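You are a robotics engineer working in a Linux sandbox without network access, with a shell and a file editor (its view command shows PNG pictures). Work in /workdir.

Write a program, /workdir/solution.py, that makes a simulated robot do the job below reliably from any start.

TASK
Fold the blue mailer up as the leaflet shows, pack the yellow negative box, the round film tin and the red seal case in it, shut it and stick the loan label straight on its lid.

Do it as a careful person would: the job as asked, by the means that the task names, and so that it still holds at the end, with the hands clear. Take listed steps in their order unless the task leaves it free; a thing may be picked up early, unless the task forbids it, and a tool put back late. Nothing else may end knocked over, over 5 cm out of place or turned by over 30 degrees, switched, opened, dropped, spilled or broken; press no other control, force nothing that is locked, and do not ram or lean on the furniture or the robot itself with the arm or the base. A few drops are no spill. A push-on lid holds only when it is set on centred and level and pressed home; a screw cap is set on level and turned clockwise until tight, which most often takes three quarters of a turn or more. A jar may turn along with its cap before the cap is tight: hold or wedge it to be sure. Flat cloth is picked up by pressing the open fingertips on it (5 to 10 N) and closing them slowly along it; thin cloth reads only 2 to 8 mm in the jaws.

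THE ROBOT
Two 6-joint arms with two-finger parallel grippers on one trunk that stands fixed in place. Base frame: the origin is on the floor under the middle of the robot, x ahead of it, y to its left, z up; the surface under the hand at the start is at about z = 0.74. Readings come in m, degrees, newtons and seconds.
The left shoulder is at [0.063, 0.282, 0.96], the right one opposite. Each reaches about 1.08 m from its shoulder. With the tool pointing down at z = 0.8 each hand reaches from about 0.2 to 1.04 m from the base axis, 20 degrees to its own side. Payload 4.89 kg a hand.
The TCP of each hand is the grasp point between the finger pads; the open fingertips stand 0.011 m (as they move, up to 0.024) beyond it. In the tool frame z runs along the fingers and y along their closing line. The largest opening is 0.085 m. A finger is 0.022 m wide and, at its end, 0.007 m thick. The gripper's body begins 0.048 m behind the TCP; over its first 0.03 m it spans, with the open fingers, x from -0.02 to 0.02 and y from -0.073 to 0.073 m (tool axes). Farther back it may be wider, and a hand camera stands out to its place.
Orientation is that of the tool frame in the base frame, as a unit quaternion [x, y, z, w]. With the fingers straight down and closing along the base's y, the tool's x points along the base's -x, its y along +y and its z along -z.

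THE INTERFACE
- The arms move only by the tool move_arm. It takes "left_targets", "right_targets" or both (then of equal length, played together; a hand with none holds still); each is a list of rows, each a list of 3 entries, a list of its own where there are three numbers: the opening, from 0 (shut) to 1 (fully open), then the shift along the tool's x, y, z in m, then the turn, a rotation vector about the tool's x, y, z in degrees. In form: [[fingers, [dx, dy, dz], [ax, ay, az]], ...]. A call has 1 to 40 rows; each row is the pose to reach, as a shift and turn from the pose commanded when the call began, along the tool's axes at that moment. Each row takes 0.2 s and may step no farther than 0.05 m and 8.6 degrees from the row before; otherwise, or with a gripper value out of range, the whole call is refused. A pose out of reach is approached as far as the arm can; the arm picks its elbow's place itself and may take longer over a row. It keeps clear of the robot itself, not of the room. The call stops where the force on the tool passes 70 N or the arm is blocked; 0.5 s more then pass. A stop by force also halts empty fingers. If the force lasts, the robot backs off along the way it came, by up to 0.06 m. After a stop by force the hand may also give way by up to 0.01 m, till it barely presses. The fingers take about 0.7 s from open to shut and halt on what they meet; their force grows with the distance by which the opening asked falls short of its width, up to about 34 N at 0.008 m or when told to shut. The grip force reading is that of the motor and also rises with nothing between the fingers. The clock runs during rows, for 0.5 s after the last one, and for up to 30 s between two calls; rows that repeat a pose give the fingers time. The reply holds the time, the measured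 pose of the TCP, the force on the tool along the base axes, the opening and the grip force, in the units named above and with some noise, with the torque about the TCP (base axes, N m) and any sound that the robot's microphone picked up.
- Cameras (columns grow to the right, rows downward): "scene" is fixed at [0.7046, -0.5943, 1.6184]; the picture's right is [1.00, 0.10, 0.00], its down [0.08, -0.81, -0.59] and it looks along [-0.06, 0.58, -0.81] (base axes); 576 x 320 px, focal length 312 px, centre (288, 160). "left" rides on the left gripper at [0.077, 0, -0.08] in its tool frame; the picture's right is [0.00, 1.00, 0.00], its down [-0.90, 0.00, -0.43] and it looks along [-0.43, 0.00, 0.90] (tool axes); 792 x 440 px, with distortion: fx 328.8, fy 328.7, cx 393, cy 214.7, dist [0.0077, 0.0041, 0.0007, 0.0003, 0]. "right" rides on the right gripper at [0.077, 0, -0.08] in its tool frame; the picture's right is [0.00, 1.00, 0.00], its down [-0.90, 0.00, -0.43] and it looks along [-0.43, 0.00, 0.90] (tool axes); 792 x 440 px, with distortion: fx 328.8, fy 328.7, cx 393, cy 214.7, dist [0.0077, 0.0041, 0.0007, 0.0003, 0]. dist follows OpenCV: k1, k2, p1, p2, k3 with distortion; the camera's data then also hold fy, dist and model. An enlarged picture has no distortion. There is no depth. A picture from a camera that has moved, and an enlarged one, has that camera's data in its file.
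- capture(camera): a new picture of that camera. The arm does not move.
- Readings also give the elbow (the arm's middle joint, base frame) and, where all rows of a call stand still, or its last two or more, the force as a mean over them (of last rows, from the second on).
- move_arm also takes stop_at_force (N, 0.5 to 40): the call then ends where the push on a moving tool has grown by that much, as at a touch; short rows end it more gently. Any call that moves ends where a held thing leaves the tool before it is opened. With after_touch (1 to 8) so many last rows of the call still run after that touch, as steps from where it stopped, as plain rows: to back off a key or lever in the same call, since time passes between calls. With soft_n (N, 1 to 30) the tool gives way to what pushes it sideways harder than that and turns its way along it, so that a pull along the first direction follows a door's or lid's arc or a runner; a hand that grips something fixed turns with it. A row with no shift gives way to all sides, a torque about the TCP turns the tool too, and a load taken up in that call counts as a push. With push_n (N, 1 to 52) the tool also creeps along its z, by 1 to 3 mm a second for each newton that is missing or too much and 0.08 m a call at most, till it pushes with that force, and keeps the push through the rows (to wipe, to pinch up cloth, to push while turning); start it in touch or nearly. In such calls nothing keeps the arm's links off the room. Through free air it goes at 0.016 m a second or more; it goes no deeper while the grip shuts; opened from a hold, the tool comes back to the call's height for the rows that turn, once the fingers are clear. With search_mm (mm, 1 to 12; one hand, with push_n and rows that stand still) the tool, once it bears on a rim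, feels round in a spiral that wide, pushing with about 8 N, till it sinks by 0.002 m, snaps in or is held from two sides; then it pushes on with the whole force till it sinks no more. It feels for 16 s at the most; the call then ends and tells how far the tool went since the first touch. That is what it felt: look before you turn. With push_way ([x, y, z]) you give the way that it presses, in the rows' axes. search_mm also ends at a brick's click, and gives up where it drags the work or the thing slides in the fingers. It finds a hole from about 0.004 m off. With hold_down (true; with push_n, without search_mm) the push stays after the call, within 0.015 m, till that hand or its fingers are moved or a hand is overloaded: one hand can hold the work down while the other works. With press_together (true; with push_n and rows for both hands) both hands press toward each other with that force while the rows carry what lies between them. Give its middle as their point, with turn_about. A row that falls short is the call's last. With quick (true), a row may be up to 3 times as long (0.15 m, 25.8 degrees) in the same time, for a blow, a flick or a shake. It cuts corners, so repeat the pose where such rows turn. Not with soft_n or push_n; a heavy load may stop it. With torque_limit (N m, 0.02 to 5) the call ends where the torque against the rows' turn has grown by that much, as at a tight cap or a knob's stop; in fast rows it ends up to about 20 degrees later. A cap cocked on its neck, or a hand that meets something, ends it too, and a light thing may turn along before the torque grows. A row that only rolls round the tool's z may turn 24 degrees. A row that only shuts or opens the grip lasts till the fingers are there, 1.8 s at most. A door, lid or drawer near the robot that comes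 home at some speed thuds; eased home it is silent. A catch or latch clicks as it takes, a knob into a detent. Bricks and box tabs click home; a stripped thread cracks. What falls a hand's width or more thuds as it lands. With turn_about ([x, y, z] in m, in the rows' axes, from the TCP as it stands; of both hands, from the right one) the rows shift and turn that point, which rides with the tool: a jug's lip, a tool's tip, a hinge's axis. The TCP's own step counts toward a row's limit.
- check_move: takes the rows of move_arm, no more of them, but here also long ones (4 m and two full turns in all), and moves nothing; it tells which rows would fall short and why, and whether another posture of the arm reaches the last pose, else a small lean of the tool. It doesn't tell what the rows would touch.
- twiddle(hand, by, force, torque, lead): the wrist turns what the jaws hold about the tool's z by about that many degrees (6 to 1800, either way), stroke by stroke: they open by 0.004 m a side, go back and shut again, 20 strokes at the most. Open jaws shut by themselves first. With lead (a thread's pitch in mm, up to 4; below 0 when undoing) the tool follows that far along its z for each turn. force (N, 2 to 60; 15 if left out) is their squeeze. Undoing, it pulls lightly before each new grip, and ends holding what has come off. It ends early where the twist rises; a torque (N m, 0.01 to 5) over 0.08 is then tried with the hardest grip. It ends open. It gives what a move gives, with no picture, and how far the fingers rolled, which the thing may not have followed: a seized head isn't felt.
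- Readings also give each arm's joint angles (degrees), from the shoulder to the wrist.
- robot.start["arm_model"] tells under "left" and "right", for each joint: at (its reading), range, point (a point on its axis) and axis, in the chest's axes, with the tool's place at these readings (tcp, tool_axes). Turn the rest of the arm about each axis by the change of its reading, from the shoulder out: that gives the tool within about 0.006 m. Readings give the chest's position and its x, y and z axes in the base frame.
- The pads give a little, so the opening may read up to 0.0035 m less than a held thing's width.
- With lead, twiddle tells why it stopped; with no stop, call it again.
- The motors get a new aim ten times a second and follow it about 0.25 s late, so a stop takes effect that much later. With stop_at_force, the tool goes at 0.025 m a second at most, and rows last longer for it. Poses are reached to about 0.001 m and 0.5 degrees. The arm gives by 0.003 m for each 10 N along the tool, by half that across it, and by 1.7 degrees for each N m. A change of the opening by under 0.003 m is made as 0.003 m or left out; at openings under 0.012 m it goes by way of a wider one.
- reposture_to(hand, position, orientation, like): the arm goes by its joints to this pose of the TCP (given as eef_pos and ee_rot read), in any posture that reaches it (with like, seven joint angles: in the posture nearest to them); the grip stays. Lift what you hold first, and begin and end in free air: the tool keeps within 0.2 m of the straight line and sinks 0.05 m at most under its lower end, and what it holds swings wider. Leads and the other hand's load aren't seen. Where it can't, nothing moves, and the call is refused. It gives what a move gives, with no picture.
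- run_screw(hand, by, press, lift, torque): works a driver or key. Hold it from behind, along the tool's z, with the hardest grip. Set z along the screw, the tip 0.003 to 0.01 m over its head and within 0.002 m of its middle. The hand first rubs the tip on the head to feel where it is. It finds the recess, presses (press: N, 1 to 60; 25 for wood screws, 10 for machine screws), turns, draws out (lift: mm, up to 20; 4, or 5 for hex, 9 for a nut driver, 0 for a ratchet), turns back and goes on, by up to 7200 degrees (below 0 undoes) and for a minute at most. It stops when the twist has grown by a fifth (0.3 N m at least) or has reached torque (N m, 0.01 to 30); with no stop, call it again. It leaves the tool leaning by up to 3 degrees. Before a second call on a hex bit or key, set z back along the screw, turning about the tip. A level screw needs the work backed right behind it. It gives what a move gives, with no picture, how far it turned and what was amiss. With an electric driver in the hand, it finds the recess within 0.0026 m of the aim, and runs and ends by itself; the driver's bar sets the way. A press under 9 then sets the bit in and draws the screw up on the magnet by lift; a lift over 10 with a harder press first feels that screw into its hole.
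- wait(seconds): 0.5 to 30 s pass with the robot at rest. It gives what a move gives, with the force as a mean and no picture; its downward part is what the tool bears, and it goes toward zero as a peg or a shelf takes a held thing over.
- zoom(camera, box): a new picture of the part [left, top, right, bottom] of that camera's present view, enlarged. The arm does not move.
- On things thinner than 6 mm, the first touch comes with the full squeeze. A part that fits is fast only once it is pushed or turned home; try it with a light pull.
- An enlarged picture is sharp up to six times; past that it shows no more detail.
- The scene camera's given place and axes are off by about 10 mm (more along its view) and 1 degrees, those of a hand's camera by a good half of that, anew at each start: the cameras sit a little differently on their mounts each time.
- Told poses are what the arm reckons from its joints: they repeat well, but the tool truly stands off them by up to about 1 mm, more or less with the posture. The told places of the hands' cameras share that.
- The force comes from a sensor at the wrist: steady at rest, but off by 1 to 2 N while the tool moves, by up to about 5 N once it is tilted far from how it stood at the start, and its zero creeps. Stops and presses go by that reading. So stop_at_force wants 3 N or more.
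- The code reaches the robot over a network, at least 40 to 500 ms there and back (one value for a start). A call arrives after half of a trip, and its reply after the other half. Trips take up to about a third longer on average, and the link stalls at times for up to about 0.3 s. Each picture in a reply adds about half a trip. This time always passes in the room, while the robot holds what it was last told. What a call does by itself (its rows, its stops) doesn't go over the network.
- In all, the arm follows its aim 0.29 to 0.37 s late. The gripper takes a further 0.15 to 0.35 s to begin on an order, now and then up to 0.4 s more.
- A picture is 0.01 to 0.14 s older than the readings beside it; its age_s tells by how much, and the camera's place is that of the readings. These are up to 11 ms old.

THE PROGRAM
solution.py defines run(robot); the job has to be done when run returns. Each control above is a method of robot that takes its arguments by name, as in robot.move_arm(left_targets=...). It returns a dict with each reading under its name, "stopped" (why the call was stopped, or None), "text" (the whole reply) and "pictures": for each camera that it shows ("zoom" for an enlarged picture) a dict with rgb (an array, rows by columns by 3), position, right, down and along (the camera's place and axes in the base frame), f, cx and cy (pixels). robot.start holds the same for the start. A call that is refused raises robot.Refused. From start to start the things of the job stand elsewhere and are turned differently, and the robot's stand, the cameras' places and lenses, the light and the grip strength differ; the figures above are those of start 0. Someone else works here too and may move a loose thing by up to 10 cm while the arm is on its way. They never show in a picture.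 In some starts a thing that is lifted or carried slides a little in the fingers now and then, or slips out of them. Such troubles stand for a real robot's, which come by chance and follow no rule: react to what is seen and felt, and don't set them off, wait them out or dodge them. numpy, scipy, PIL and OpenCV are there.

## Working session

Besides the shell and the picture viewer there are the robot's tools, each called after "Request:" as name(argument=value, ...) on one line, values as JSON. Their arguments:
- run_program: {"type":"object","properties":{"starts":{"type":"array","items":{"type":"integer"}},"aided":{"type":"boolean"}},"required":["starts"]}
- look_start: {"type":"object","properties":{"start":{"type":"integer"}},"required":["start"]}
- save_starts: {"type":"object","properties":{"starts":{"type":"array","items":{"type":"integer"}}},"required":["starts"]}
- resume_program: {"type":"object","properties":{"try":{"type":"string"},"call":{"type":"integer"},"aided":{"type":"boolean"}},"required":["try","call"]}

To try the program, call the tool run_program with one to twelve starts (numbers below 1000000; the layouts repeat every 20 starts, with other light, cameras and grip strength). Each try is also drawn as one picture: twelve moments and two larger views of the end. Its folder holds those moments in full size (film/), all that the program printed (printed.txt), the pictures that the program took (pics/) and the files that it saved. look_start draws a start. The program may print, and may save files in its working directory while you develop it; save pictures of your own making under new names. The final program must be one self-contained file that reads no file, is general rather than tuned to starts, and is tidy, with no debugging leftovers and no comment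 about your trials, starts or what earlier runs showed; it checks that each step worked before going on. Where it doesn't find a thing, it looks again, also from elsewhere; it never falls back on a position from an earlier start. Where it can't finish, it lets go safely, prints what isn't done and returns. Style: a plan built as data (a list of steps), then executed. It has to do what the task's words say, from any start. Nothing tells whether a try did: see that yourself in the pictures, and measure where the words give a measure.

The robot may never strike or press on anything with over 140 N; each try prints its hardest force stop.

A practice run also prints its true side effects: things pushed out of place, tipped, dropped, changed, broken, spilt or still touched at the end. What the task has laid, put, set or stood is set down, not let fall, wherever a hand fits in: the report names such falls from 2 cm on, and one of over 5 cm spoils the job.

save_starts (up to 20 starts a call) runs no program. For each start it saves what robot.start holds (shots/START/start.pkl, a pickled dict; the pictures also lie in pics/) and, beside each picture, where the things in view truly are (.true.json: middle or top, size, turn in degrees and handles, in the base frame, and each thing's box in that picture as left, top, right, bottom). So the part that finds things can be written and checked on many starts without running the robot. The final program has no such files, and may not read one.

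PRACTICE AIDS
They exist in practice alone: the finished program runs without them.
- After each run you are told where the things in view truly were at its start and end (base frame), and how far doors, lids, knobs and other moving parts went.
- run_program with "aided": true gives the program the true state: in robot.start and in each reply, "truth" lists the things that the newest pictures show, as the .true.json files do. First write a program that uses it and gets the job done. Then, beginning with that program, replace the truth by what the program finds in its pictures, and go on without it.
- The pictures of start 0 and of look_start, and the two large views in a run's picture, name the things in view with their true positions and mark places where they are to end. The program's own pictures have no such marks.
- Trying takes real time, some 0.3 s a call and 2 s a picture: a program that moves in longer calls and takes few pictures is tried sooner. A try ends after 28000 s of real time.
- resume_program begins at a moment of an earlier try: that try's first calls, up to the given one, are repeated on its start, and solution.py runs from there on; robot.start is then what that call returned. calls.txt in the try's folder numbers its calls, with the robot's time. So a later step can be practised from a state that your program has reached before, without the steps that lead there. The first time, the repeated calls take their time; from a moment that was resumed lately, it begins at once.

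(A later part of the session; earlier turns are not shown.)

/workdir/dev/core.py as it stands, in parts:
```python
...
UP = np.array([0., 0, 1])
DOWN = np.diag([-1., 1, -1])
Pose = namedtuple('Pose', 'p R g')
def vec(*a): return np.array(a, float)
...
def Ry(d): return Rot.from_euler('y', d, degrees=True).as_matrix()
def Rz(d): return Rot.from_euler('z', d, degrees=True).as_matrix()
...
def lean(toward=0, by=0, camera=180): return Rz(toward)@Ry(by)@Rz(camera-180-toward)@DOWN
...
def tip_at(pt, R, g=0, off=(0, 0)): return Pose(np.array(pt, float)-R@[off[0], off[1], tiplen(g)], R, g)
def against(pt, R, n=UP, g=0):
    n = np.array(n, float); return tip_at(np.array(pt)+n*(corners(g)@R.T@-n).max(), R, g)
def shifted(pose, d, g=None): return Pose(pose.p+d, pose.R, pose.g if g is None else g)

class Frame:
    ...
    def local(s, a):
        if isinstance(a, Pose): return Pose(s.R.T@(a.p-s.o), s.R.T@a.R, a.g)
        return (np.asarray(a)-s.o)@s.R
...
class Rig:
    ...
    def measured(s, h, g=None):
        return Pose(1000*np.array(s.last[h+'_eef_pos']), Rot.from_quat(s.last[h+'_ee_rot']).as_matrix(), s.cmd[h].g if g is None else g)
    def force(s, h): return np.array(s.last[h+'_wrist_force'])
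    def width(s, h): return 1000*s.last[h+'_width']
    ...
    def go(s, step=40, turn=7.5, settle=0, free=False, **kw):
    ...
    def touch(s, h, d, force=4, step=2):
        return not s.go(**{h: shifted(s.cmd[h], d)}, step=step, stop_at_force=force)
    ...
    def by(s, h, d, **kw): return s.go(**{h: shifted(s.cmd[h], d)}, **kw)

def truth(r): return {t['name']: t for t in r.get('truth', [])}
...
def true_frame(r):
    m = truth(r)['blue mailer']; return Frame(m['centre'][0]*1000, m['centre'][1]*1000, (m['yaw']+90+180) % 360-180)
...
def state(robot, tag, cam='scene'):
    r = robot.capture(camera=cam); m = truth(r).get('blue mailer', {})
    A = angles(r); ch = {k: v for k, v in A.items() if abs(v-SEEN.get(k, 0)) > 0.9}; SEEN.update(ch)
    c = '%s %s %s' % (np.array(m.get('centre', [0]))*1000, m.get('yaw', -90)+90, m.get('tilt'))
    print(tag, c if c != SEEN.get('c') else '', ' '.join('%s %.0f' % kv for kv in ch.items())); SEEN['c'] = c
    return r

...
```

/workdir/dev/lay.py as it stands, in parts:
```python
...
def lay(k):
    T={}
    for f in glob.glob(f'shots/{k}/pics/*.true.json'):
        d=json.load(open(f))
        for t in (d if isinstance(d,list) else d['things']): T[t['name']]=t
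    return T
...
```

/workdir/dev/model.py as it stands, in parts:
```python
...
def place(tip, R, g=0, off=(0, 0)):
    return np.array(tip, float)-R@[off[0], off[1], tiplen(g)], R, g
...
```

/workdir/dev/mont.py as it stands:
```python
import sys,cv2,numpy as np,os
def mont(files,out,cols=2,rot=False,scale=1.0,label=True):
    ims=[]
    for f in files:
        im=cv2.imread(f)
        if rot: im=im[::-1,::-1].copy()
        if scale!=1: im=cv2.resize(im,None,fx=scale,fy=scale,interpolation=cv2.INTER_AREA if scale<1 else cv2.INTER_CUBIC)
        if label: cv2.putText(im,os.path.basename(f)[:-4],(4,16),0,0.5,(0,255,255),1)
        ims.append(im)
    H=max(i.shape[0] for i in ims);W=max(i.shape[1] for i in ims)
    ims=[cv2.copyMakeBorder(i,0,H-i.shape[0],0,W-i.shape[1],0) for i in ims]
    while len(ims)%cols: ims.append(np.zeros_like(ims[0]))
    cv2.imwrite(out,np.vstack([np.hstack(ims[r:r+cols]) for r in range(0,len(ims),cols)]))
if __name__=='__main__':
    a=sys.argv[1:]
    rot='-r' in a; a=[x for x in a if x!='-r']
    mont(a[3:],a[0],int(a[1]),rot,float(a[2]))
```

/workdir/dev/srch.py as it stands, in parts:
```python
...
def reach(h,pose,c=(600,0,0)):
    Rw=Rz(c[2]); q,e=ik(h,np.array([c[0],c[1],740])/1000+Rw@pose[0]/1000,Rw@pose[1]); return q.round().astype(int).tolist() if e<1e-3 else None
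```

View /workdir/runs/031_start6/film.png

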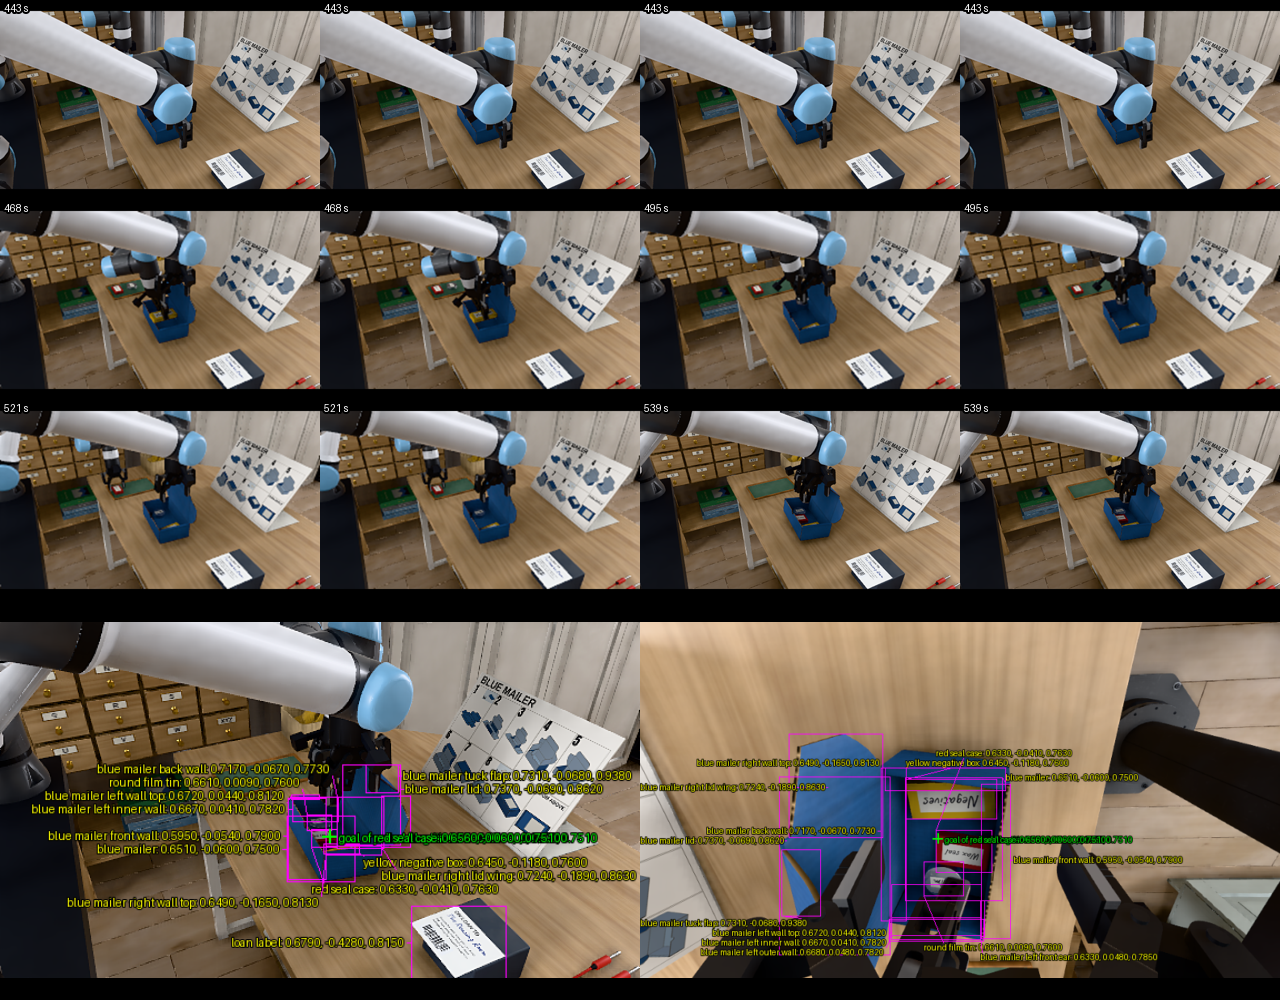

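```bash
cd /workdir; cat > dev/pack.py <<'E'
ITEMS = {'yellow negative box': (48, (3.5, -30), -64), 'round film tin': (56, (26, 30), 62), 'red seal case': (46, (-8, 2), None)}
def items(robot, tag, B, cam):
    r = robot.capture(camera=cam); T = truth(r)
    print(tag, [(n[:1], B.local(1000*np.array(T[n]['centre'])).round().tolist(), round((T[n]['yaw']-B.yaw+90) % 180-90), T[n].get('tilt')) for n in ITEMS if n in T], 'box', B.local(1000*np.array(T['blue mailer']['centre'])) if 'blue mailer' in T else '')
    return T
def looking(P, dist, camera=180, slant=0):
    R = Rz(camera-180)@DOWN@Ry(25.5-slant); along = R@vec(-.43, 0, .903)
    return Pose(np.array(P, float)-dist*along-R@vec(77, 0, -80), R, 1.)
def park(s): return looking((20, 0, 60), 440, 180-90*s, 38)
def pack(robot, rig, B, n):
    w, (X, Y), Y2 = ITEMS[n]; h = 'left'
    rig.go(left=looking(vec(620, 330, 745), 330, 120, 10)); t = items(robot, 'tray', B, h)[n]
    F = Frame(t['centre'][0]*1000, t['centre'][1]*1000, (t['yaw']+100) % 180-100, 745); R = lean(180, 20, 180); g = (w+16)/85
    p = against((0, 0, 2.5), R, g=w/85)
    rig.go(left=F([shifted(p, 70*UP, g)])); robot.capture(camera=h)
    rig.go(left=F(p._replace(g=g)), step=15); rig.go(left=F(p._replace(g=(w-10)/85)), settle=2)
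    print('grip', rig.width(h), rig.last['left_grasp_force']); robot.capture(camera=h)
    rig.by(h, 90*UP, step=15); q = against((X, Y, 5.5), R, g=w/85)._replace(g=rig.cmd[h].g)
    rig.go(left=B([shifted(q, vec(-10, 250-Y, 85)), shifted(q, 85*UP)]), step=25); items(robot, 'over', B, h); robot.capture(camera='right')
    print(rig.go(left=B(shifted(q, 6*UP)), step=10, stop_at_force=5), rig.touch(h, -12*UP), B.local(rig.measured(h)).p-q.p)
    rig.go(left=shifted(rig.cmd[h], .5*UP, (w+7)/85), settle=3); rig.by(h, 85*UP, step=15); items(robot, 'up', B, h)
    if Y2:
        s = np.sign(Y2); P = lambda y, z: against((X, y-s*(w/2+10), z), R)
        rig.go(left=B([P(Y-6*s, 90), P(Y-6*s, 90), P(Y-6*s, 90), P(Y-6*s, 6)]), step=15)
        rig.go(left=B([P(Y2, 6), P(Y2, 6), P(Y2-5*s, 6), P(Y2-5*s, 100)]), step=8); items(robot, 'pushed', B, h)
    rig.go(left=B(tip_at((-10, 250, 130), R, 1.)))
E
cat dev/core.py dev/walls.py dev/lid.py dev/pack.py - > solution.py <<'E'
def run(robot):
    rig = Rig(robot)
    B = true_frame(state(robot, 'walls'))
    rig.go(left=shifted(rig.cmd['left'], vec(0, 60, 120)), right=shifted(rig.cmd['right'], vec(0, -60, 120)))
    rig.go(right=B(park(-1)), left=B(park(1))); items(robot, 'park', B, 'right'); robot.capture(camera='left')
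    for n in ITEMS: pack(robot, rig, B, n)
    rig.go(left=B(park(1))); items(robot, 'end', B, 'left'); robot.capture(camera='right')
E
```

```text
(no output)
```

Request:
resume_program(try="026_start6", call=374, aided=true)

```text
start 6: the program ran to its end; ended at 549 s after 65 calls; force stops 0; side effects: none; picture: runs/032_start6/film.png
truly, at the start (base frame, m): blue mailer middle [0.654, -0.052, 0.741], turned -94.0 degrees; yellow negative box middle [0.72, 0.295, 0.753], turned -90.0 degrees; blue mailer inside top [0.658, -0.052, 0.743], turned -94.0 degrees; round film tin middle [0.639, 0.295, 0.753], turned -90.0 degrees; red seal case middle [0.558, 0.295, 0.753], turned -90.0 degrees; loan label middle [0.679, -0.428, 0.815], turned -93.0 degrees; blue mailer right outer wall middle [0.645, -0.191, 0.741], turned to 0.0 degrees (shut 90.0, open 0.0); blue mailer right wall top middle [0.642, -0.226, 0.741], turned to 0.0 degrees (shut 90.0, open 0.0); blue mailer right back ear middle [0.737, -0.19, 0.741], turned to 0.0 degrees (shut 90.0, open 0.0); blue mailer right inner wall middle [0.64, -0.26, 0.741], turned to 0.0 degrees (shut 90.0, open 0.0); blue mailer right front ear middle [0.554, -0.178, 0.741], turned to -0.0 degrees (shut 90.0, open 0.0); pine loan tray middle [0.64, 0.295, 0.745], turned -90.0 degrees; blue mailer back wall middle [0.747, -0.058, 0.741], turned to 0.0 degrees (shut 90.0, open 0.0); blue mailer front wall middle [0.561, -0.046, 0.741], turned to 0.0 degrees (shut 90.0, open 0.0); blue mailer right lid wing middle [0.831, -0.184, 0.741], turned to 0.0 degrees (shut 90.0, open 0.0); blue mailer lid middle [0.838, -0.064, 0.741], turned to 0.0 degrees (shut 90.0, open 0.0)
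truly, at the end (base frame, m): blue mailer middle [0.63, -0.058, 0.741], turned -92.0 degrees; yellow negative box middle [0.633, -0.118, 0.751], turned 3.0 degrees; blue mailer inside top [0.634, -0.058, 0.743], turned -92.0 degrees; round film tin middle [0.66, 0.008, 0.751], turned -1.0 degrees; red seal case middle [0.623, -0.051, 0.751], turned -2.0 degrees; loan label middle [0.679, -0.428, 0.815], turned -93.0 degrees; blue mailer tuck flap middle [0.681, -0.06, 0.95], turned to 26.0 degrees (shut 90.0, open 0.0); blue mailer right lid wing middle [0.688, -0.181, 0.865], turned to 0.0 degrees (shut 90.0, open 0.0); blue mailer left lid wing middle [0.697, 0.06, 0.865], turned to -0.5 degrees (shut 90.0, open 0.0); blue mailer lid middle [0.692, -0.06, 0.864], turned to 0.2 degrees (shut 90.0, open 0.0); blue mailer right wall top middle [0.626, -0.163, 0.805], turned to 79.0 degrees (shut 90.0, open 0.0); blue mailer left wall top middle [0.633, 0.047, 0.804], turned to 91.1 degrees (shut 90.0, open 0.0); blue mailer right inner wall middle [0.626, -0.16, 0.775], turned to 100.2 degrees (shut 90.0, open 0.0); blue mailer right outer wall middle [0.626, -0.167, 0.773], turned to 89.7 degrees (shut 90.0, open 0.0); blue mailer right back ear middle [0.661, -0.165, 0.772], turned to 89.6 degrees (shut 90.0, open 0.0); blue mailer left outer wall middle [0.633, 0.05, 0.773], turned to 89.6 degrees (shut 90.0, open 0.0)
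truly, parts that move: blue mailer right outer wall turns from 90 (shut) to 0 (open) degrees: 0 at the start, 0 to 89.7 on the way, 89.7 at the end; blue mailer right wall top turns from 90 (shut) to 0 (open) degrees: 0 at the start, 0 to 79 on the way, 79 at the end; blue mailer right back ear turns from 90 (shut) to 0 (open) degrees: 0 at the start, 0 to 89.6 on the way, 89.6 at the end; blue mailer right inner wall turns from 90 (shut) to 0 (open) degrees: 0 at the start, 0 to 100.2 on the way, 100.2 at the end; blue mailer right front ear turns from 90 (shut) to 0 (open) degrees: -0 at the start, -0 to 89.6 on the way, 89.6 at the end; blue mailer back wall turns from 90 (shut) to 0 (open) degrees: 0 at the start, 0 to 89.3 on the way, 89.3 at the end; blue mailer front wall turns from 90 (shut) to 0 (open) degrees: 0 at the start, 0 to 89.3 on the way, 89.3 at the end; blue mailer right lid wing turns from 90 (shut) to 0 (open) degrees: 0 at the start, 0 to 0 on the way, 0 at the end
walls [630. -53. 741.] -2.0 0 Lbear 90 Linner 88 Louter 90 Ltop 91 Rinner 100 Router 90 Rtop 79
park [('y', [78.0, 351.0, 13.0], -88, 0), ('r', [-3.0, 348.0, 13.0], -88, 0), ('r', [-84.0, 345.0, 13.0], -88, 0)] box [0. 0. 1.]
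tray [('y', [78.0, 351.0, 13.0], -88, 0), ('r', [-3.0, 348.0, 13.0], -88, 0), ('r', [-84.0, 345.0, 13.0], -88, 0)] box [0. 0. 1.]
grip 47.199999999999996 19.2
over [('y', [3.0, -31.0, 96.0], 0, 0), ('r', [-3.0, 348.0, 13.0], -88, 0), ('r', [-84.0, 345.0, 13.0], -88, 0)] box [0. 0. 1.]
True True [ 0.4 -0.6 -0.4]
up [('y', [3.0, -31.0, 11.0], 0, 0), ('r', [-3.0, 348.0, 13.0], -88, 0), ('r', [-84.0, 345.0, 13.0], -88, 0)] box [0. 0. 1.]
pushed [('y', [5.0, -66.0, 11.0], 5, 0), ('r', [-3.0, 348.0, 13.0], -88, 0), ('r', [-84.0, 345.0, 13.0], -88, 0)] box [ 0.2 -7.   1. ]
tray [('y', [5.0, -66.0, 11.0], 5, 0), ('r', [-3.0, 348.0, 13.0], -88, 0), ('r', [-84.0, 345.0, 13.0], -88, 0)] box [ 0.2 -7.   1. ]
grip 55.599999999999994 18.8
over [('y', [5.0, -66.0, 11.0], 5, 0), ('r', [26.0, 30.0, 96.0], 0, 1), ('r', [-84.0, 345.0, 13.0], -88, 0)] box [ 0.2 -7.   1. ]
True True [-0.8  0.5 -0.1]
up [('y', [5.0, -65.0, 11.0], 5, 0), ('r', [26.0, 31.0, 11.0], 0, 0)] box [ 0.2 -6.   1. ]
pushed [('y', [5.0, -65.0, 11.0], 5, 0), ('r', [28.0, 62.0, 11.0], 1, 0)] box [ 0.2 -5.   1. ]
tray [('y', [5.0, -65.0, 11.0], 5, 0), ('r', [28.0, 62.0, 11.0], 1, 0), ('r', [-84.0, 345.0, 13.0], -88, 0)] box [ 0.2 -5.   1. ]
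grip 46.0 19.8
over [('y', [5.0, -65.0, 11.0], 5, 0), ('r', [28.0, 62.0, 11.0], 1, 0), ('r', [-8.0, 1.0, 96.0], 0, 0)] box [ 0.2 -5.   1. ]
True True [ 0.3 -0.9 -0.1]
up [('y', [5.0, -65.0, 11.0], 5, 0), ('r', [28.0, 62.0, 11.0], 1, 0), ('r', [-7.0, 2.0, 11.0], 0, 0)] box [ 0.2 -5.   1. ]
end [('y', [5.0, -65.0, 11.0], 5, 0), ('r', [28.0, 62.0, 11.0], 1, 0), ('r', [-7.0, 2.0, 11.0], 0, 0)] box [ 0.2 -5.   1. ]
```

```bash
cd /workdir; ls runs/032_start6/pics/*.png | tr '\n' ' '; python3 dev/mont.py view/a.png 2 0.9 $(ls runs/032_start6/pics/*_{left,right}.png | sort | sed -n '1p;2p;3p;5p;6p;9p;25p;26p')
```

```text
runs/032_start6/pics/424_zoom.png runs/032_start6/pics/425_scene.png runs/032_start6/pics/428_right.png runs/032_start6/pics/429_left.png runs/032_start6/pics/431_left.png runs/032_start6/pics/433_left.png runs/032_start6/pics/436_left.png runs/032_start6/pics/439_left.png runs/032_start6/pics/440_right.png runs/032_start6/pics/446_left.png runs/032_start6/pics/449_left.png runs/032_start6/pics/452_left.png runs/032_start6/pics/454_left.png runs/032_start6/pics/457_left.png runs/032_start6/pics/461_left.png runs/032_start6/pics/462_right.png runs/032_start6/pics/467_left.png runs/032_start6/pics/470_left.png runs/032_start6/pics/474_left.png runs/032_start6/pics/476_left.png runs/032_start6/pics/479_left.png runs/032_start6/pics/482_left.png runs/032_start6/pics/483_right.png runs/032_start6/pics/488_left.png runs/032_start6/pics/492_left.png runs/032_start6/pics/493_right.png 
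```

View /workdir/view/a.png

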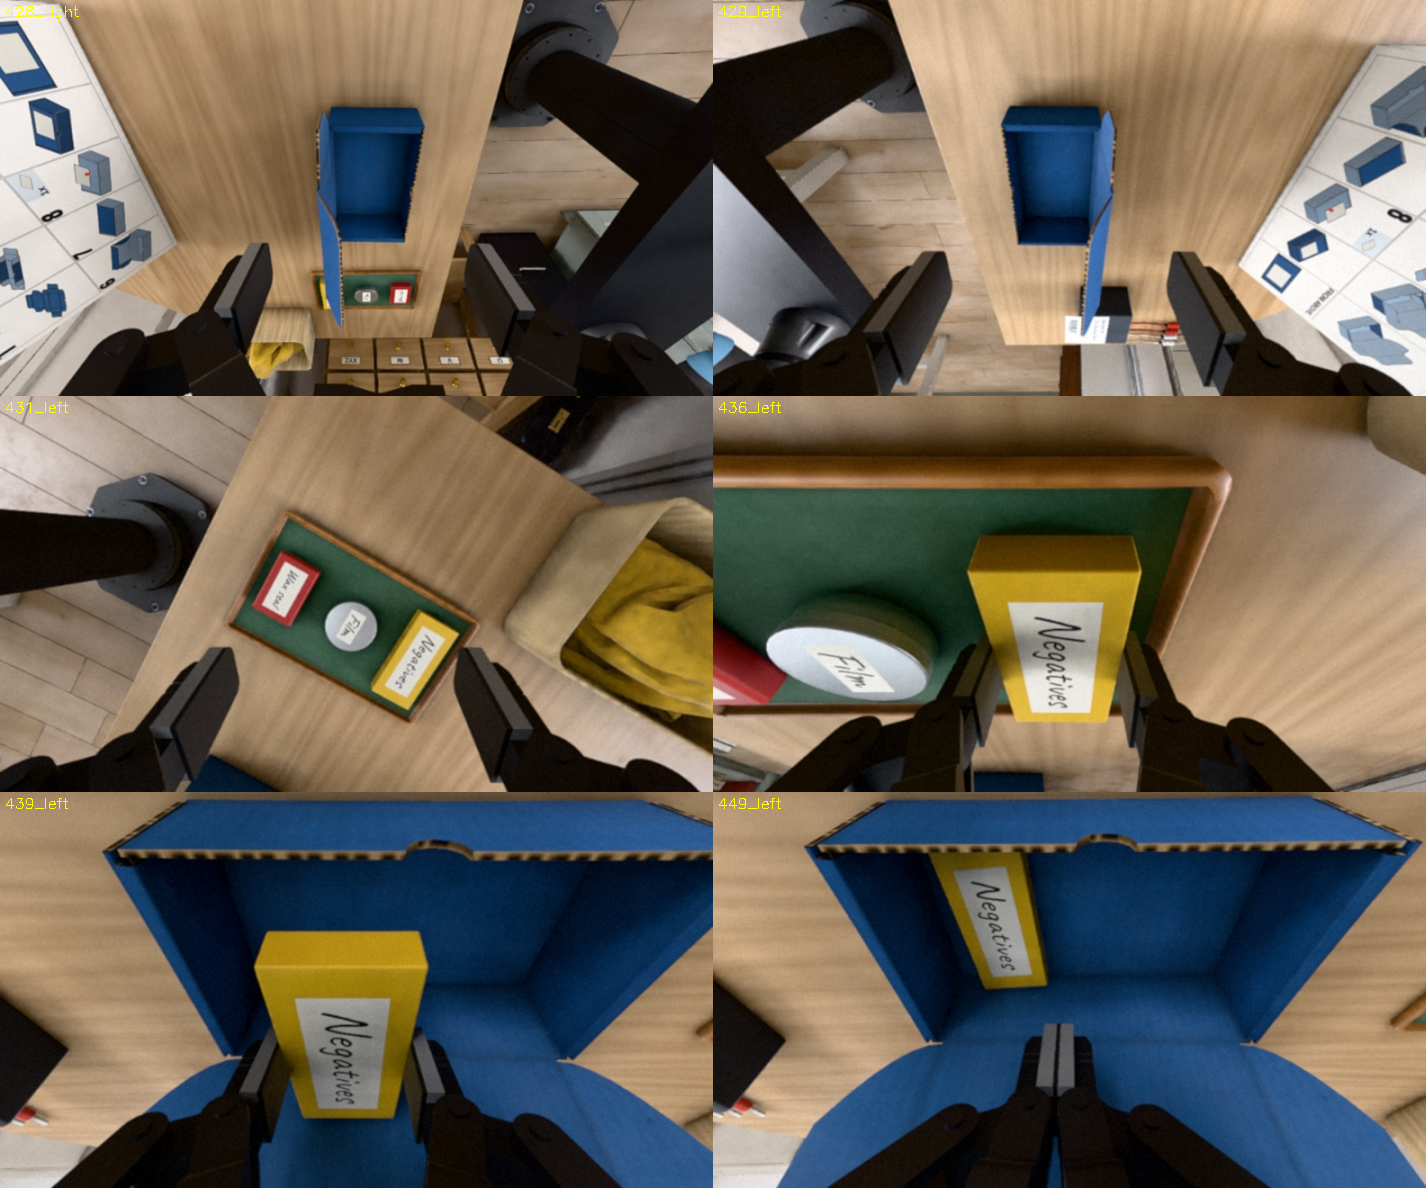

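```bash
cd /workdir
python3 - <<'E'
import sys; sys.path.insert(0,'dev')
from srch import *
from lay import lay
def lean2(toward,by,cam): return lean(toward,by,cam)
for k in (0,2,3,4,14,15,16,19,10,18):
    t=lay(k)['loan label']; yaw=t['yaw']+90; c=(t['centre'][0]*1000,t['centre'][1]*1000,yaw)
    out=[]
    for by in (90,70,55,45):
        R=lean(180,by,270); p=place((-34,0,75),R,0); out.append(reach('right',p,c))
    print(k,np.round(c),out)
E
cat dev/core.py dev/walls.py dev/lid.py dev/pack.py - > solution.py <<'E'
def run(robot):
    rig = Rig(robot)
    rig.go(left=shifted(rig.cmd['left'], vec(0, 60, 120)), right=shifted(rig.cmd['right'], vec(0, -60, 120)))
    rig.go(right=looking((690, -428, 815), 200, 180, 0)); print(truth(robot.capture(camera='right')).get('label feeder'))
    rig.go(right=looking((660, -428, 795), 220, 90, 65)); robot.capture(camera='right')
    rig.go(right=shifted(rig.cmd['right'], vec(0, 0, 150)))
    rig.go(right=looking((1000, -150, 850), 330, 180, 55)); robot.capture(camera='right')
E
```

```text
0 [ 660. -345.   -4.] [[-7, 72, 125, 288, 87, -90], [-7, 57, 136, 263, 87, -91], [-7, 42, 139, 236, 88, -92], [-7, 32, 138, 215, 88, -92]]
2 [ 625. -392.  -36.] [[12, 70, 116, 276, 138, -90], [10, 54, 130, 246, 132, -71], [6, 40, 135, 221, 124, -62], [4, 31, 135, 204, 117, -60]]
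3 [ 574. -287.   -1.] [[1, 77, 133, 300, 92, -90], [1, 62, 145, 277, 92, -89], [1, 44, 149, 248, 91, -89], [1, 31, 148, 224, 91, -89]]
4 [ 579. -391.   19.] [[-49, 78, 134, 303, 22, -90], [-45, 63, 151, 264, 32, -125], [-39, 40, 155, 232, 46, -132], [-33, 26, 152, 210, 56, -133]]
14 [ 555. -467.    6.] [[-61, 83, 138, 311, 23, -90], [-56, 71, 155, 278, 34, -123], [-48, 45, 159, 244, 48, -129], [-43, 27, 157, 217, 58, -129]]
15 [ 536. -405.   -4.] [[-36, 90, 141, 321, 58, -90], [-33, 77, 155, 300, 63, -101], [-28, 53, 160, 266, 71, -104], [-25, 33, 160, 236, 76, -105]]
16 [ 720. -472.  -13.] [[-19, 70, 118, 278, 84, -90], [-19, 55, 128, 253, 85, -92], [-18, 42, 131, 228, 86, -93], [-18, 35, 129, 209, 87, -93]]
19 [ 674. -244.   16.] [[-7, 71, 122, 283, 67, -90], [-6, 56, 133, 257, 69, -98], [-4, 41, 135, 230, 74, -102], [-3, 33, 134, 210, 77, -104]]
10 [ 730. -295.   27.] [[-21, 70, 113, 273, 42, -90], [-19, 54, 125, 242, 47, -110], [-16, 41, 128, 215, 56, -118], [-14, 34, 126, 197, 63, -121]]
18 [ 574. -291.   25.] [[-33, 79, 134, 303, 32, -90], [-29, 64, 150, 271, 40, -116], [-23, 42, 153, 239, 52, -123], [-19, 28, 151, 215, 61, -124]]
```

Request:
resume_program(try="030_start6", call=524, aided=true)

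```text
start 6: the program ran to its end; ended at 644 s after 8 calls; force stops 0; side effects: none; picture: runs/033_start6/film.png
truly, at the start (base frame, m): blue mailer middle [0.654, -0.052, 0.741], turned -94.0 degrees; yellow negative box middle [0.72, 0.295, 0.753], turned -90.0 degrees; blue mailer inside top [0.658, -0.052, 0.743], turned -94.0 degrees; round film tin middle [0.639, 0.295, 0.753], turned -90.0 degrees; red seal case middle [0.558, 0.295, 0.753], turned -90.0 degrees; loan label middle [0.679, -0.428, 0.815], turned -93.0 degrees; blue mailer right outer wall middle [0.645, -0.191, 0.741], turned to 0.0 degrees (shut 90.0, open 0.0); blue mailer right wall top middle [0.642, -0.226, 0.741], turned to 0.0 degrees (shut 90.0, open 0.0); blue mailer right back ear middle [0.737, -0.19, 0.741], turned to 0.0 degrees (shut 90.0, open 0.0); blue mailer right inner wall middle [0.64, -0.26, 0.741], turned to 0.0 degrees (shut 90.0, open 0.0); blue mailer right front ear middle [0.554, -0.178, 0.741], turned to -0.0 degrees (shut 90.0, open 0.0); pine loan tray middle [0.64, 0.295, 0.745], turned -90.0 degrees; blue mailer back wall middle [0.747, -0.058, 0.741], turned to 0.0 degrees (shut 90.0, open 0.0); blue mailer front wall middle [0.561, -0.046, 0.741], turned to 0.0 degrees (shut 90.0, open 0.0); blue mailer right lid wing middle [0.831, -0.184, 0.741], turned to 0.0 degrees (shut 90.0, open 0.0); blue mailer lid middle [0.838, -0.064, 0.741], turned to 0.0 degrees (shut 90.0, open 0.0)
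truly, at the end (base frame, m): blue mailer middle [0.629, -0.055, 0.741], turned -92.0 degrees; yellow negative box middle [0.72, 0.295, 0.753], turned -90.0 degrees; blue mailer inside top [0.633, -0.055, 0.743], turned -92.0 degrees; round film tin middle [0.639, 0.295, 0.753], turned -90.0 degrees; red seal case middle [0.558, 0.295, 0.753], turned -90.0 degrees; loan label middle [0.679, -0.428, 0.815], turned -93.0 degrees; blue mailer back wall middle [0.69, -0.057, 0.773], turned to 91.1 degrees (shut 90.0, open 0.0); blue mailer right wall top middle [0.626, -0.16, 0.805], turned to 78.9 degrees (shut 90.0, open 0.0); blue mailer right back ear middle [0.659, -0.161, 0.771], turned to 89.6 degrees (shut 90.0, open 0.0); pine loan tray middle [0.64, 0.295, 0.745], turned -90.0 degrees; blue mailer lid middle [0.629, -0.055, 0.802], turned to 91.0 degrees (shut 90.0, open 0.0); blue mailer right inner wall middle [0.626, -0.156, 0.775], turned to 100.3 degrees (shut 90.0, open 0.0); blue mailer right outer wall middle [0.626, -0.163, 0.773], turned to 89.7 degrees (shut 90.0, open 0.0); blue mailer left wall top middle [0.632, 0.05, 0.804], turned to 90.9 degrees (shut 90.0, open 0.0); mailer leaflet middle [1.111, -0.097, 0.873], turned -94.0 degrees; blue mailer left outer wall middle [0.633, 0.054, 0.773], turned to 89.6 degrees (shut 90.0, open 0.0)
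truly, parts that move: blue mailer right outer wall turns from 90 (shut) to 0 (open) degrees: 0 at the start, 0 to 89.7 on the way, 89.7 at the end; blue mailer right wall top turns from 90 (shut) to 0 (open) degrees: 0 at the start, 0 to 79 on the way, 78.9 at the end; blue mailer right back ear turns from 90 (shut) to 0 (open) degrees: 0 at the start, 0 to 89.6 on the way, 89.6 at the end; blue mailer right inner wall turns from 90 (shut) to 0 (open) degrees: 0 at the start, 0 to 100.3 on the way, 100.3 at the end; blue mailer right front ear turns from 90 (shut) to 0 (open) degrees: -0 at the start, -0 to -0 on the way, -0 at the end; blue mailer back wall turns from 90 (shut) to 0 (open) degrees: 0 at the start, 0 to 91.2 on the way, 91.1 at the end; blue mailer front wall turns from 90 (shut) to 0 (open) degrees: 0 at the start, 0 to 89.5 on the way, 89.2 at the end; blue mailer right lid wing turns from 90 (shut) to 0 (open) degrees: 0 at the start, 0 to 89.7 on the way, 89.7 at the end
{'name': 'label feeder', 'centre': [0.716, -0.43, 0.777], 'size': [0.12, 0.118, 0.075], 'yaw': -93.0, 'tilt': 0, 'foot_top_z': [0.74, 0.815]}
```

```bash
cd /workdir; python3 dev/mont.py view/a.png 2 1 $(ls runs/033_start6/pics/*_right.png | sort | tail -3)
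```

```text
(no output)
```

View /workdir/view/a.png

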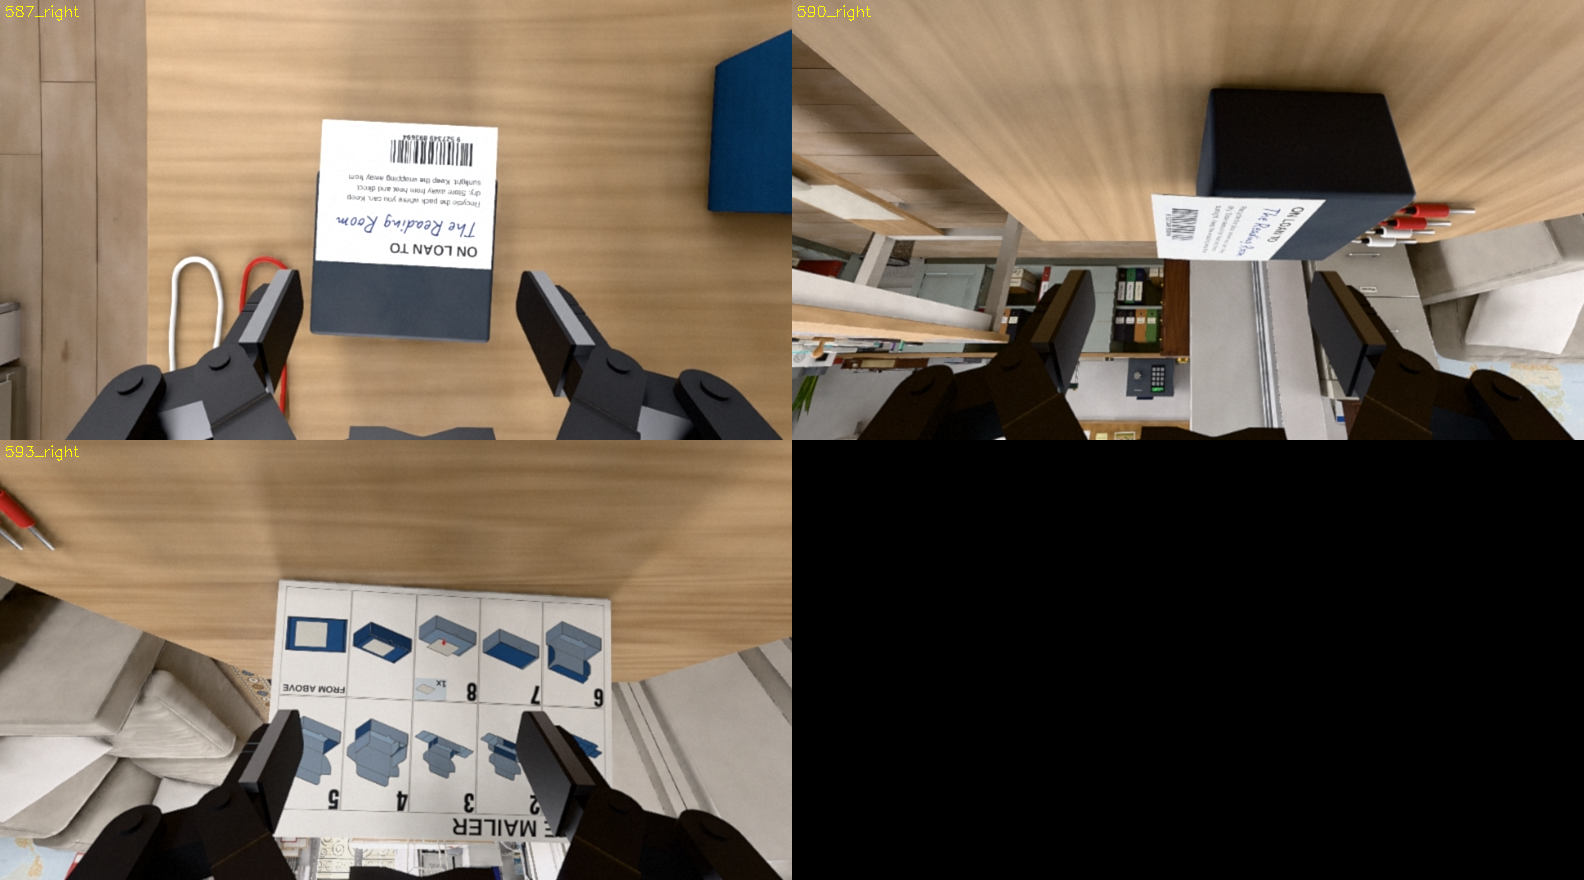

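```bash
cd /workdir; python3 - <<'E'
import cv2,numpy as np,pickle,json,glob
im=cv2.imread('runs/030_start6/film.png'); print(im.shape)
a=im[620:]
p=cv2.imread('runs/033_start6/pics/593_right.png')[130:270,270:480][::-1,::-1]
p=cv2.resize(p,None,fx=3,fy=3,interpolation=cv2.INTER_CUBIC)
out=np.zeros((a.shape[0]+p.shape[0],1280,3),np.uint8); out[:a.shape[0]]=a; out[a.shape[0]:,:p.shape[1]]=p
cv2.imwrite('view/a.png',out)
ims=[cv2.resize(cv2.imread(f'shots/{k}/pics/000_scene.png')[30:250,330:576],None,fx=1.25,fy=1.25,interpolation=cv2.INTER_CUBIC) for k in range(20)]
cv2.imwrite('view/b.png',np.vstack([np.hstack(ims[i:i+5]) for i in range(0,20,5)]))
E
```

```text
(1000, 1280, 3)
```

View /workdir/view/a.png

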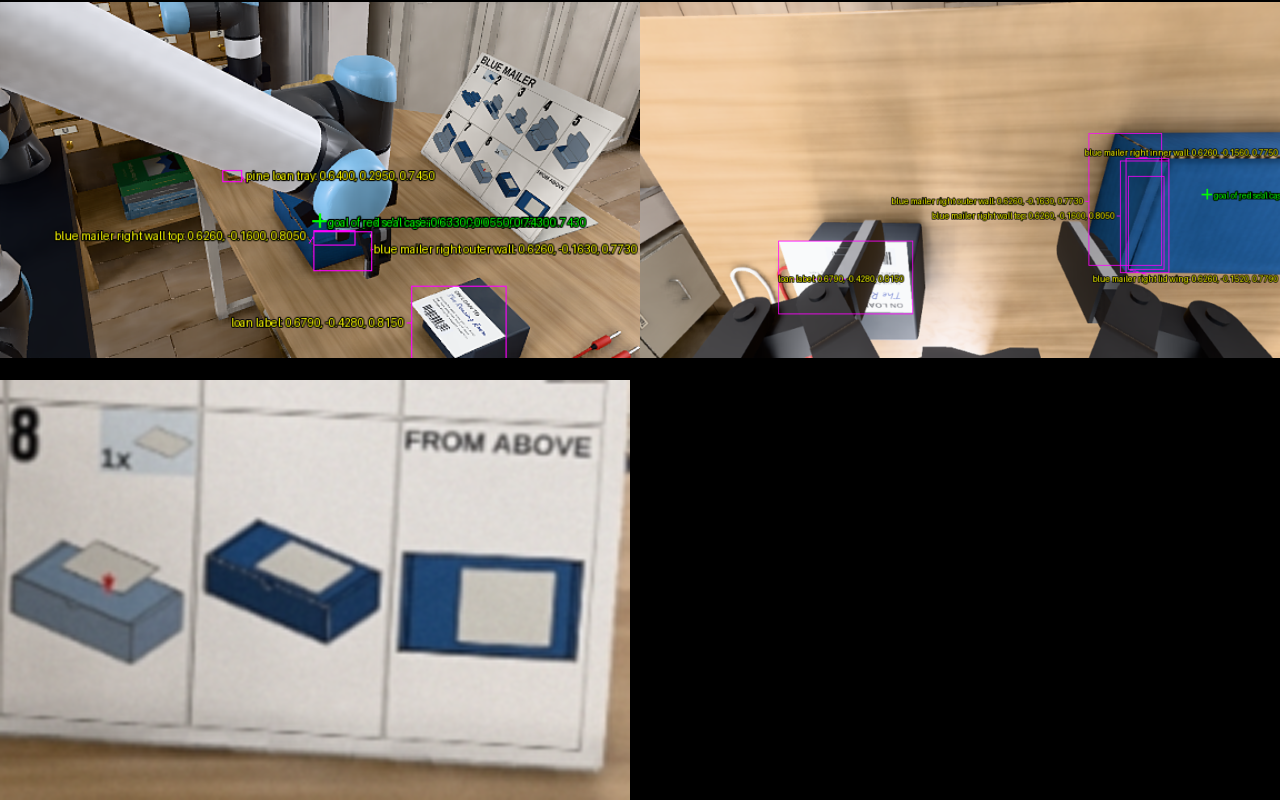

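View /workdir/view/b.png

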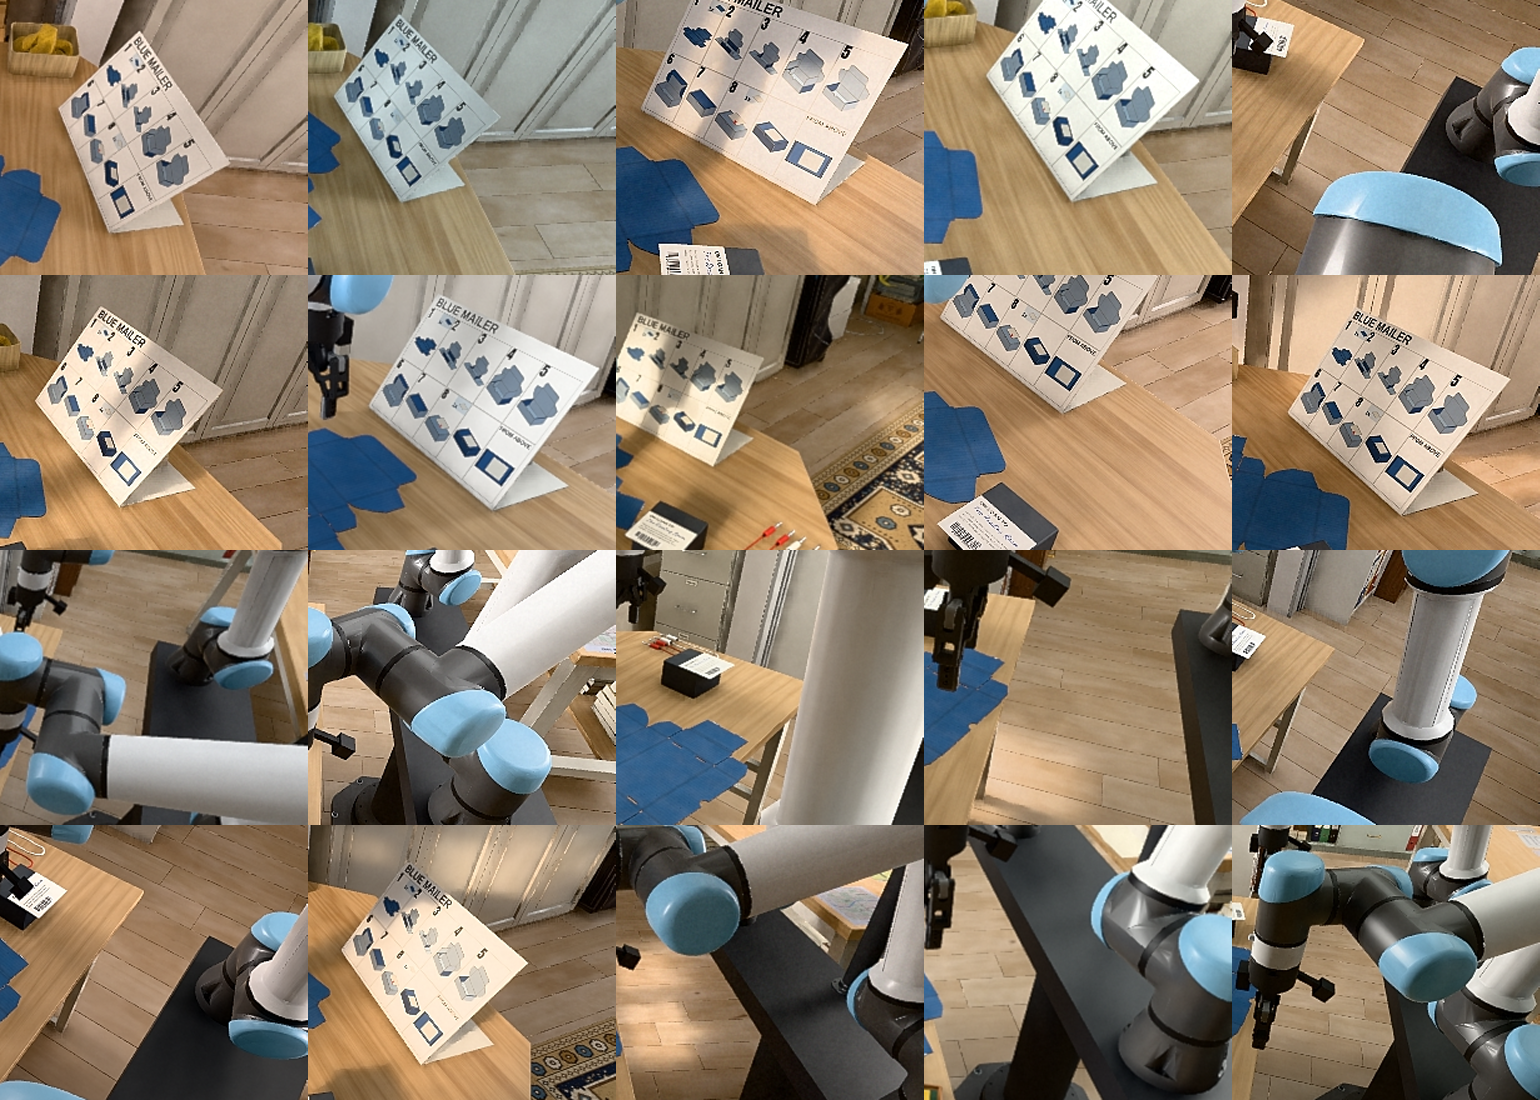

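```bash
cd /workdir; cat > dev/label.py <<'E'
def tell(robot, tag, cam, F):
    T = truth(robot.capture(camera=cam))
    print(tag, [(n[-6:], F.local(1000*np.array(T[n]['centre'])).round().tolist(), (T[n]['yaw']+90-F.yaw+180) % 360-180, T[n].get('tilt'), T[n].get('foot_top_z')) for n in ('loan label', 'label feeder') if n in T])
    return T
def peel(robot, rig, by=55, d=12):
    rig.go(right=looking((690, -428, 815), 230, 180, 0)); t = truth(robot.capture(camera='right'))['loan label']
    L = Frame(t['centre'][0]*1000, t['centre'][1]*1000, t['yaw']+90, 815)
    R = lean(180, by, 270); P = lambda x, z, g: tip_at((x, 0, z), R, g)
    rig.go(right=L([P(-90, 70, .3), P(-70, 3, .3)]), left=L(looking((-30, 0, 10), 260, 90, 62)))
    rig.go(right=L(P(-46+d, 1, .3)), step=8); tell(robot, 'at', 'left', L)
    rig.go(right=L(P(-46+d, 1, 0)), settle=4); print(rig.width('right'), rig.last['right_grasp_force'], rig.force('right')); tell(robot, 'pinch', 'left', L)
    for x, z in ((-33, 10), (-28, 22), (-18, 40), (-5, 60), (5, 80), (5, 100)):
        rig.go(right=L(P(x, z, 0)), step=5, settle=1); print(rig.force('right'), end=''); tell(robot, z, 'left', L)
    robot.capture(camera='right')
E
cat dev/core.py dev/walls.py dev/lid.py dev/pack.py dev/label.py - > solution.py <<'E'
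def run(robot):
    rig = Rig(robot)
    rig.go(left=shifted(rig.cmd['left'], vec(0, 60, 120)), right=shifted(rig.cmd['right'], vec(0, -60, 120)))
    peel(robot, rig)
E
```

```text
(no output)
```

Request:
resume_program(try="030_start6", call=524, aided=true)

```text
start 6: the program ran to its end; ended at 656 s after 22 calls; force stops 0; side effects: loan label feed tipped; picture: runs/034_start6/film.png
truly, at the start (base frame, m): blue mailer middle [0.654, -0.052, 0.741], turned -94.0 degrees; yellow negative box middle [0.72, 0.295, 0.753], turned -90.0 degrees; blue mailer inside top [0.658, -0.052, 0.743], turned -94.0 degrees; round film tin middle [0.639, 0.295, 0.753], turned -90.0 degrees; red seal case middle [0.558, 0.295, 0.753], turned -90.0 degrees; loan label middle [0.679, -0.428, 0.815], turned -93.0 degrees; blue mailer right outer wall middle [0.645, -0.191, 0.741], turned to 0.0 degrees (shut 90.0, open 0.0); blue mailer right wall top middle [0.642, -0.226, 0.741], turned to 0.0 degrees (shut 90.0, open 0.0); blue mailer right back ear middle [0.737, -0.19, 0.741], turned to 0.0 degrees (shut 90.0, open 0.0); blue mailer right inner wall middle [0.64, -0.26, 0.741], turned to 0.0 degrees (shut 90.0, open 0.0); blue mailer right front ear middle [0.554, -0.178, 0.741], turned to -0.0 degrees (shut 90.0, open 0.0); pine loan tray middle [0.64, 0.295, 0.745], turned -90.0 degrees; blue mailer back wall middle [0.747, -0.058, 0.741], turned to 0.0 degrees (shut 90.0, open 0.0); blue mailer front wall middle [0.561, -0.046, 0.741], turned to 0.0 degrees (shut 90.0, open 0.0); blue mailer right lid wing middle [0.831, -0.184, 0.741], turned to 0.0 degrees (shut 90.0, open 0.0); blue mailer lid middle [0.838, -0.064, 0.741], turned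 to 0.0 degrees (shut 90.0, open 0.0)
truly, at the end (base frame, m): yellow negative box middle [0.72, 0.295, 0.753], turned -90.0 degrees; round film tin middle [0.639, 0.295, 0.753], turned -90.0 degrees; red seal case middle [0.558, 0.295, 0.753], turned -90.0 degrees; loan label middle [0.741, -0.471, 0.836], turned -113.0 degrees; label feeder middle [0.706, -0.456, 0.799], turned -113.0 degrees; blue mailer right wall top middle [0.626, -0.16, 0.805], turned to 78.9 degrees (shut 90.0, open 0.0); blue mailer right outer wall middle [0.626, -0.163, 0.773], turned to 89.7 degrees (shut 90.0, open 0.0); blue mailer right inner wall middle [0.626, -0.156, 0.775], turned to 100.3 degrees (shut 90.0, open 0.0); red patch lead middle [0.806, -0.55, 0.743]; blue mailer lid middle [0.629, -0.055, 0.802], turned to 91.0 degrees (shut 90.0, open 0.0); white patch lead middle [0.806, -0.61, 0.743]; blue mailer tuck flap middle [0.57, -0.053, 0.772], turned to 88.6 degrees (shut 90.0, open 0.0); blue mailer front wall middle [0.567, -0.053, 0.773], turned to 89.2 degrees (shut 90.0, open 0.0); red patch plug middle [0.919, -0.533, 0.747], turned -90.0 degrees; red patch plug middle [0.919, -0.567, 0.747], turned -90.0 degrees; white patch plug middle [0.919, -0.594, 0.747], turned -90.0 degrees
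truly, parts that move: blue mailer right outer wall turns from 90 (shut) to 0 (open) degrees: 0 at the start, 0 to 89.7 on the way, 89.7 at the end; blue mailer right wall top turns from 90 (shut) to 0 (open) degrees: 0 at the start, 0 to 78.9 on the way, 78.9 at the end; blue mailer right back ear turns from 90 (shut) to 0 (open) degrees: 0 at the start, 0 to 0 on the way, 0 at the end; blue mailer right inner wall turns from 90 (shut) to 0 (open) degrees: 0 at the start, 0 to 100.3 on the way, 100.3 at the end; blue mailer right front ear turns from 90 (shut) to 0 (open) degrees: -0 at the start, -0 to -0 on the way, -0 at the end; blue mailer back wall turns from 90 (shut) to 0 (open) degrees: 0 at the start, 0 to 91.1 on the way, 91.1 at the end; blue mailer front wall turns from 90 (shut) to 0 (open) degrees: 0 at the start, 0 to 89.2 on the way, 89.2 at the end; blue mailer right lid wing turns from 90 (shut) to 0 (open) degrees: 0 at the start, 0 to 89.7 on the way, 89.7 at the end
at [(' label', [0.0, 0.0, 0.0], 0.0, 0, [0.814, 0.816]), ('feeder', [37.0, -0.0, -38.0], 0.0, 0, [0.74, 0.815])]
3.2 18.7 [ 6.1 -1.5  7.6]
pinch [(' label', [0.0, 0.0, 5.0], 0.0, 0, [0.814, 0.827]), ('feeder', [37.0, -0.0, -38.0], 0.0, 0, [0.74, 0.815])]
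[11.4  0.2 -0.6]10 [(' label', [0.0, 0.0, 8.0], 0.0, 0, [0.814, 0.833]), ('feeder', [37.0, -0.0, -38.0], 0.0, 0, [0.74, 0.815])]
[  7.2  -1.  -13.3]22 [(' label', [1.0, 0.0, 14.0], 1.0, 2, [0.817, 0.841]), ('feeder', [36.0, -0.0, -36.0], 1.0, 2, [0.74, 0.819])]
[  7.1  -0.4 -14. ]40 [(' label', [9.0, 0.0, 29.0], 0.0, 14, [0.825, 0.863]), ('feeder', [36.0, -0.0, -25.0], 0.0, 14, [0.74, 0.841])]
[  7.7  -0.8 -16.3]60 [(' label', [19.0, -0.0, 40.0], 1.0, 25, [0.829, 0.881]), ('feeder', [37.0, -0.0, -16.0], 1.0, 25, [0.74, 0.858])]
[  6.4   0.5 -16.2]80 [(' label', [22.0, 1.0, 49.0], 1.0, 38, [0.83, 0.898]), ('feeder', [28.0, 0.0, -9.0], 1.0, 38, [0.74, 0.872])]
[ 4.3 -0.9  0. ]100 [(' label', [64.0, -40.0, 21.0], -20.0, 90, [0.79, 0.882]), ('feeder', [28.0, -27.0, -16.0], -20.0, 90, [0.74, 0.858])]
```

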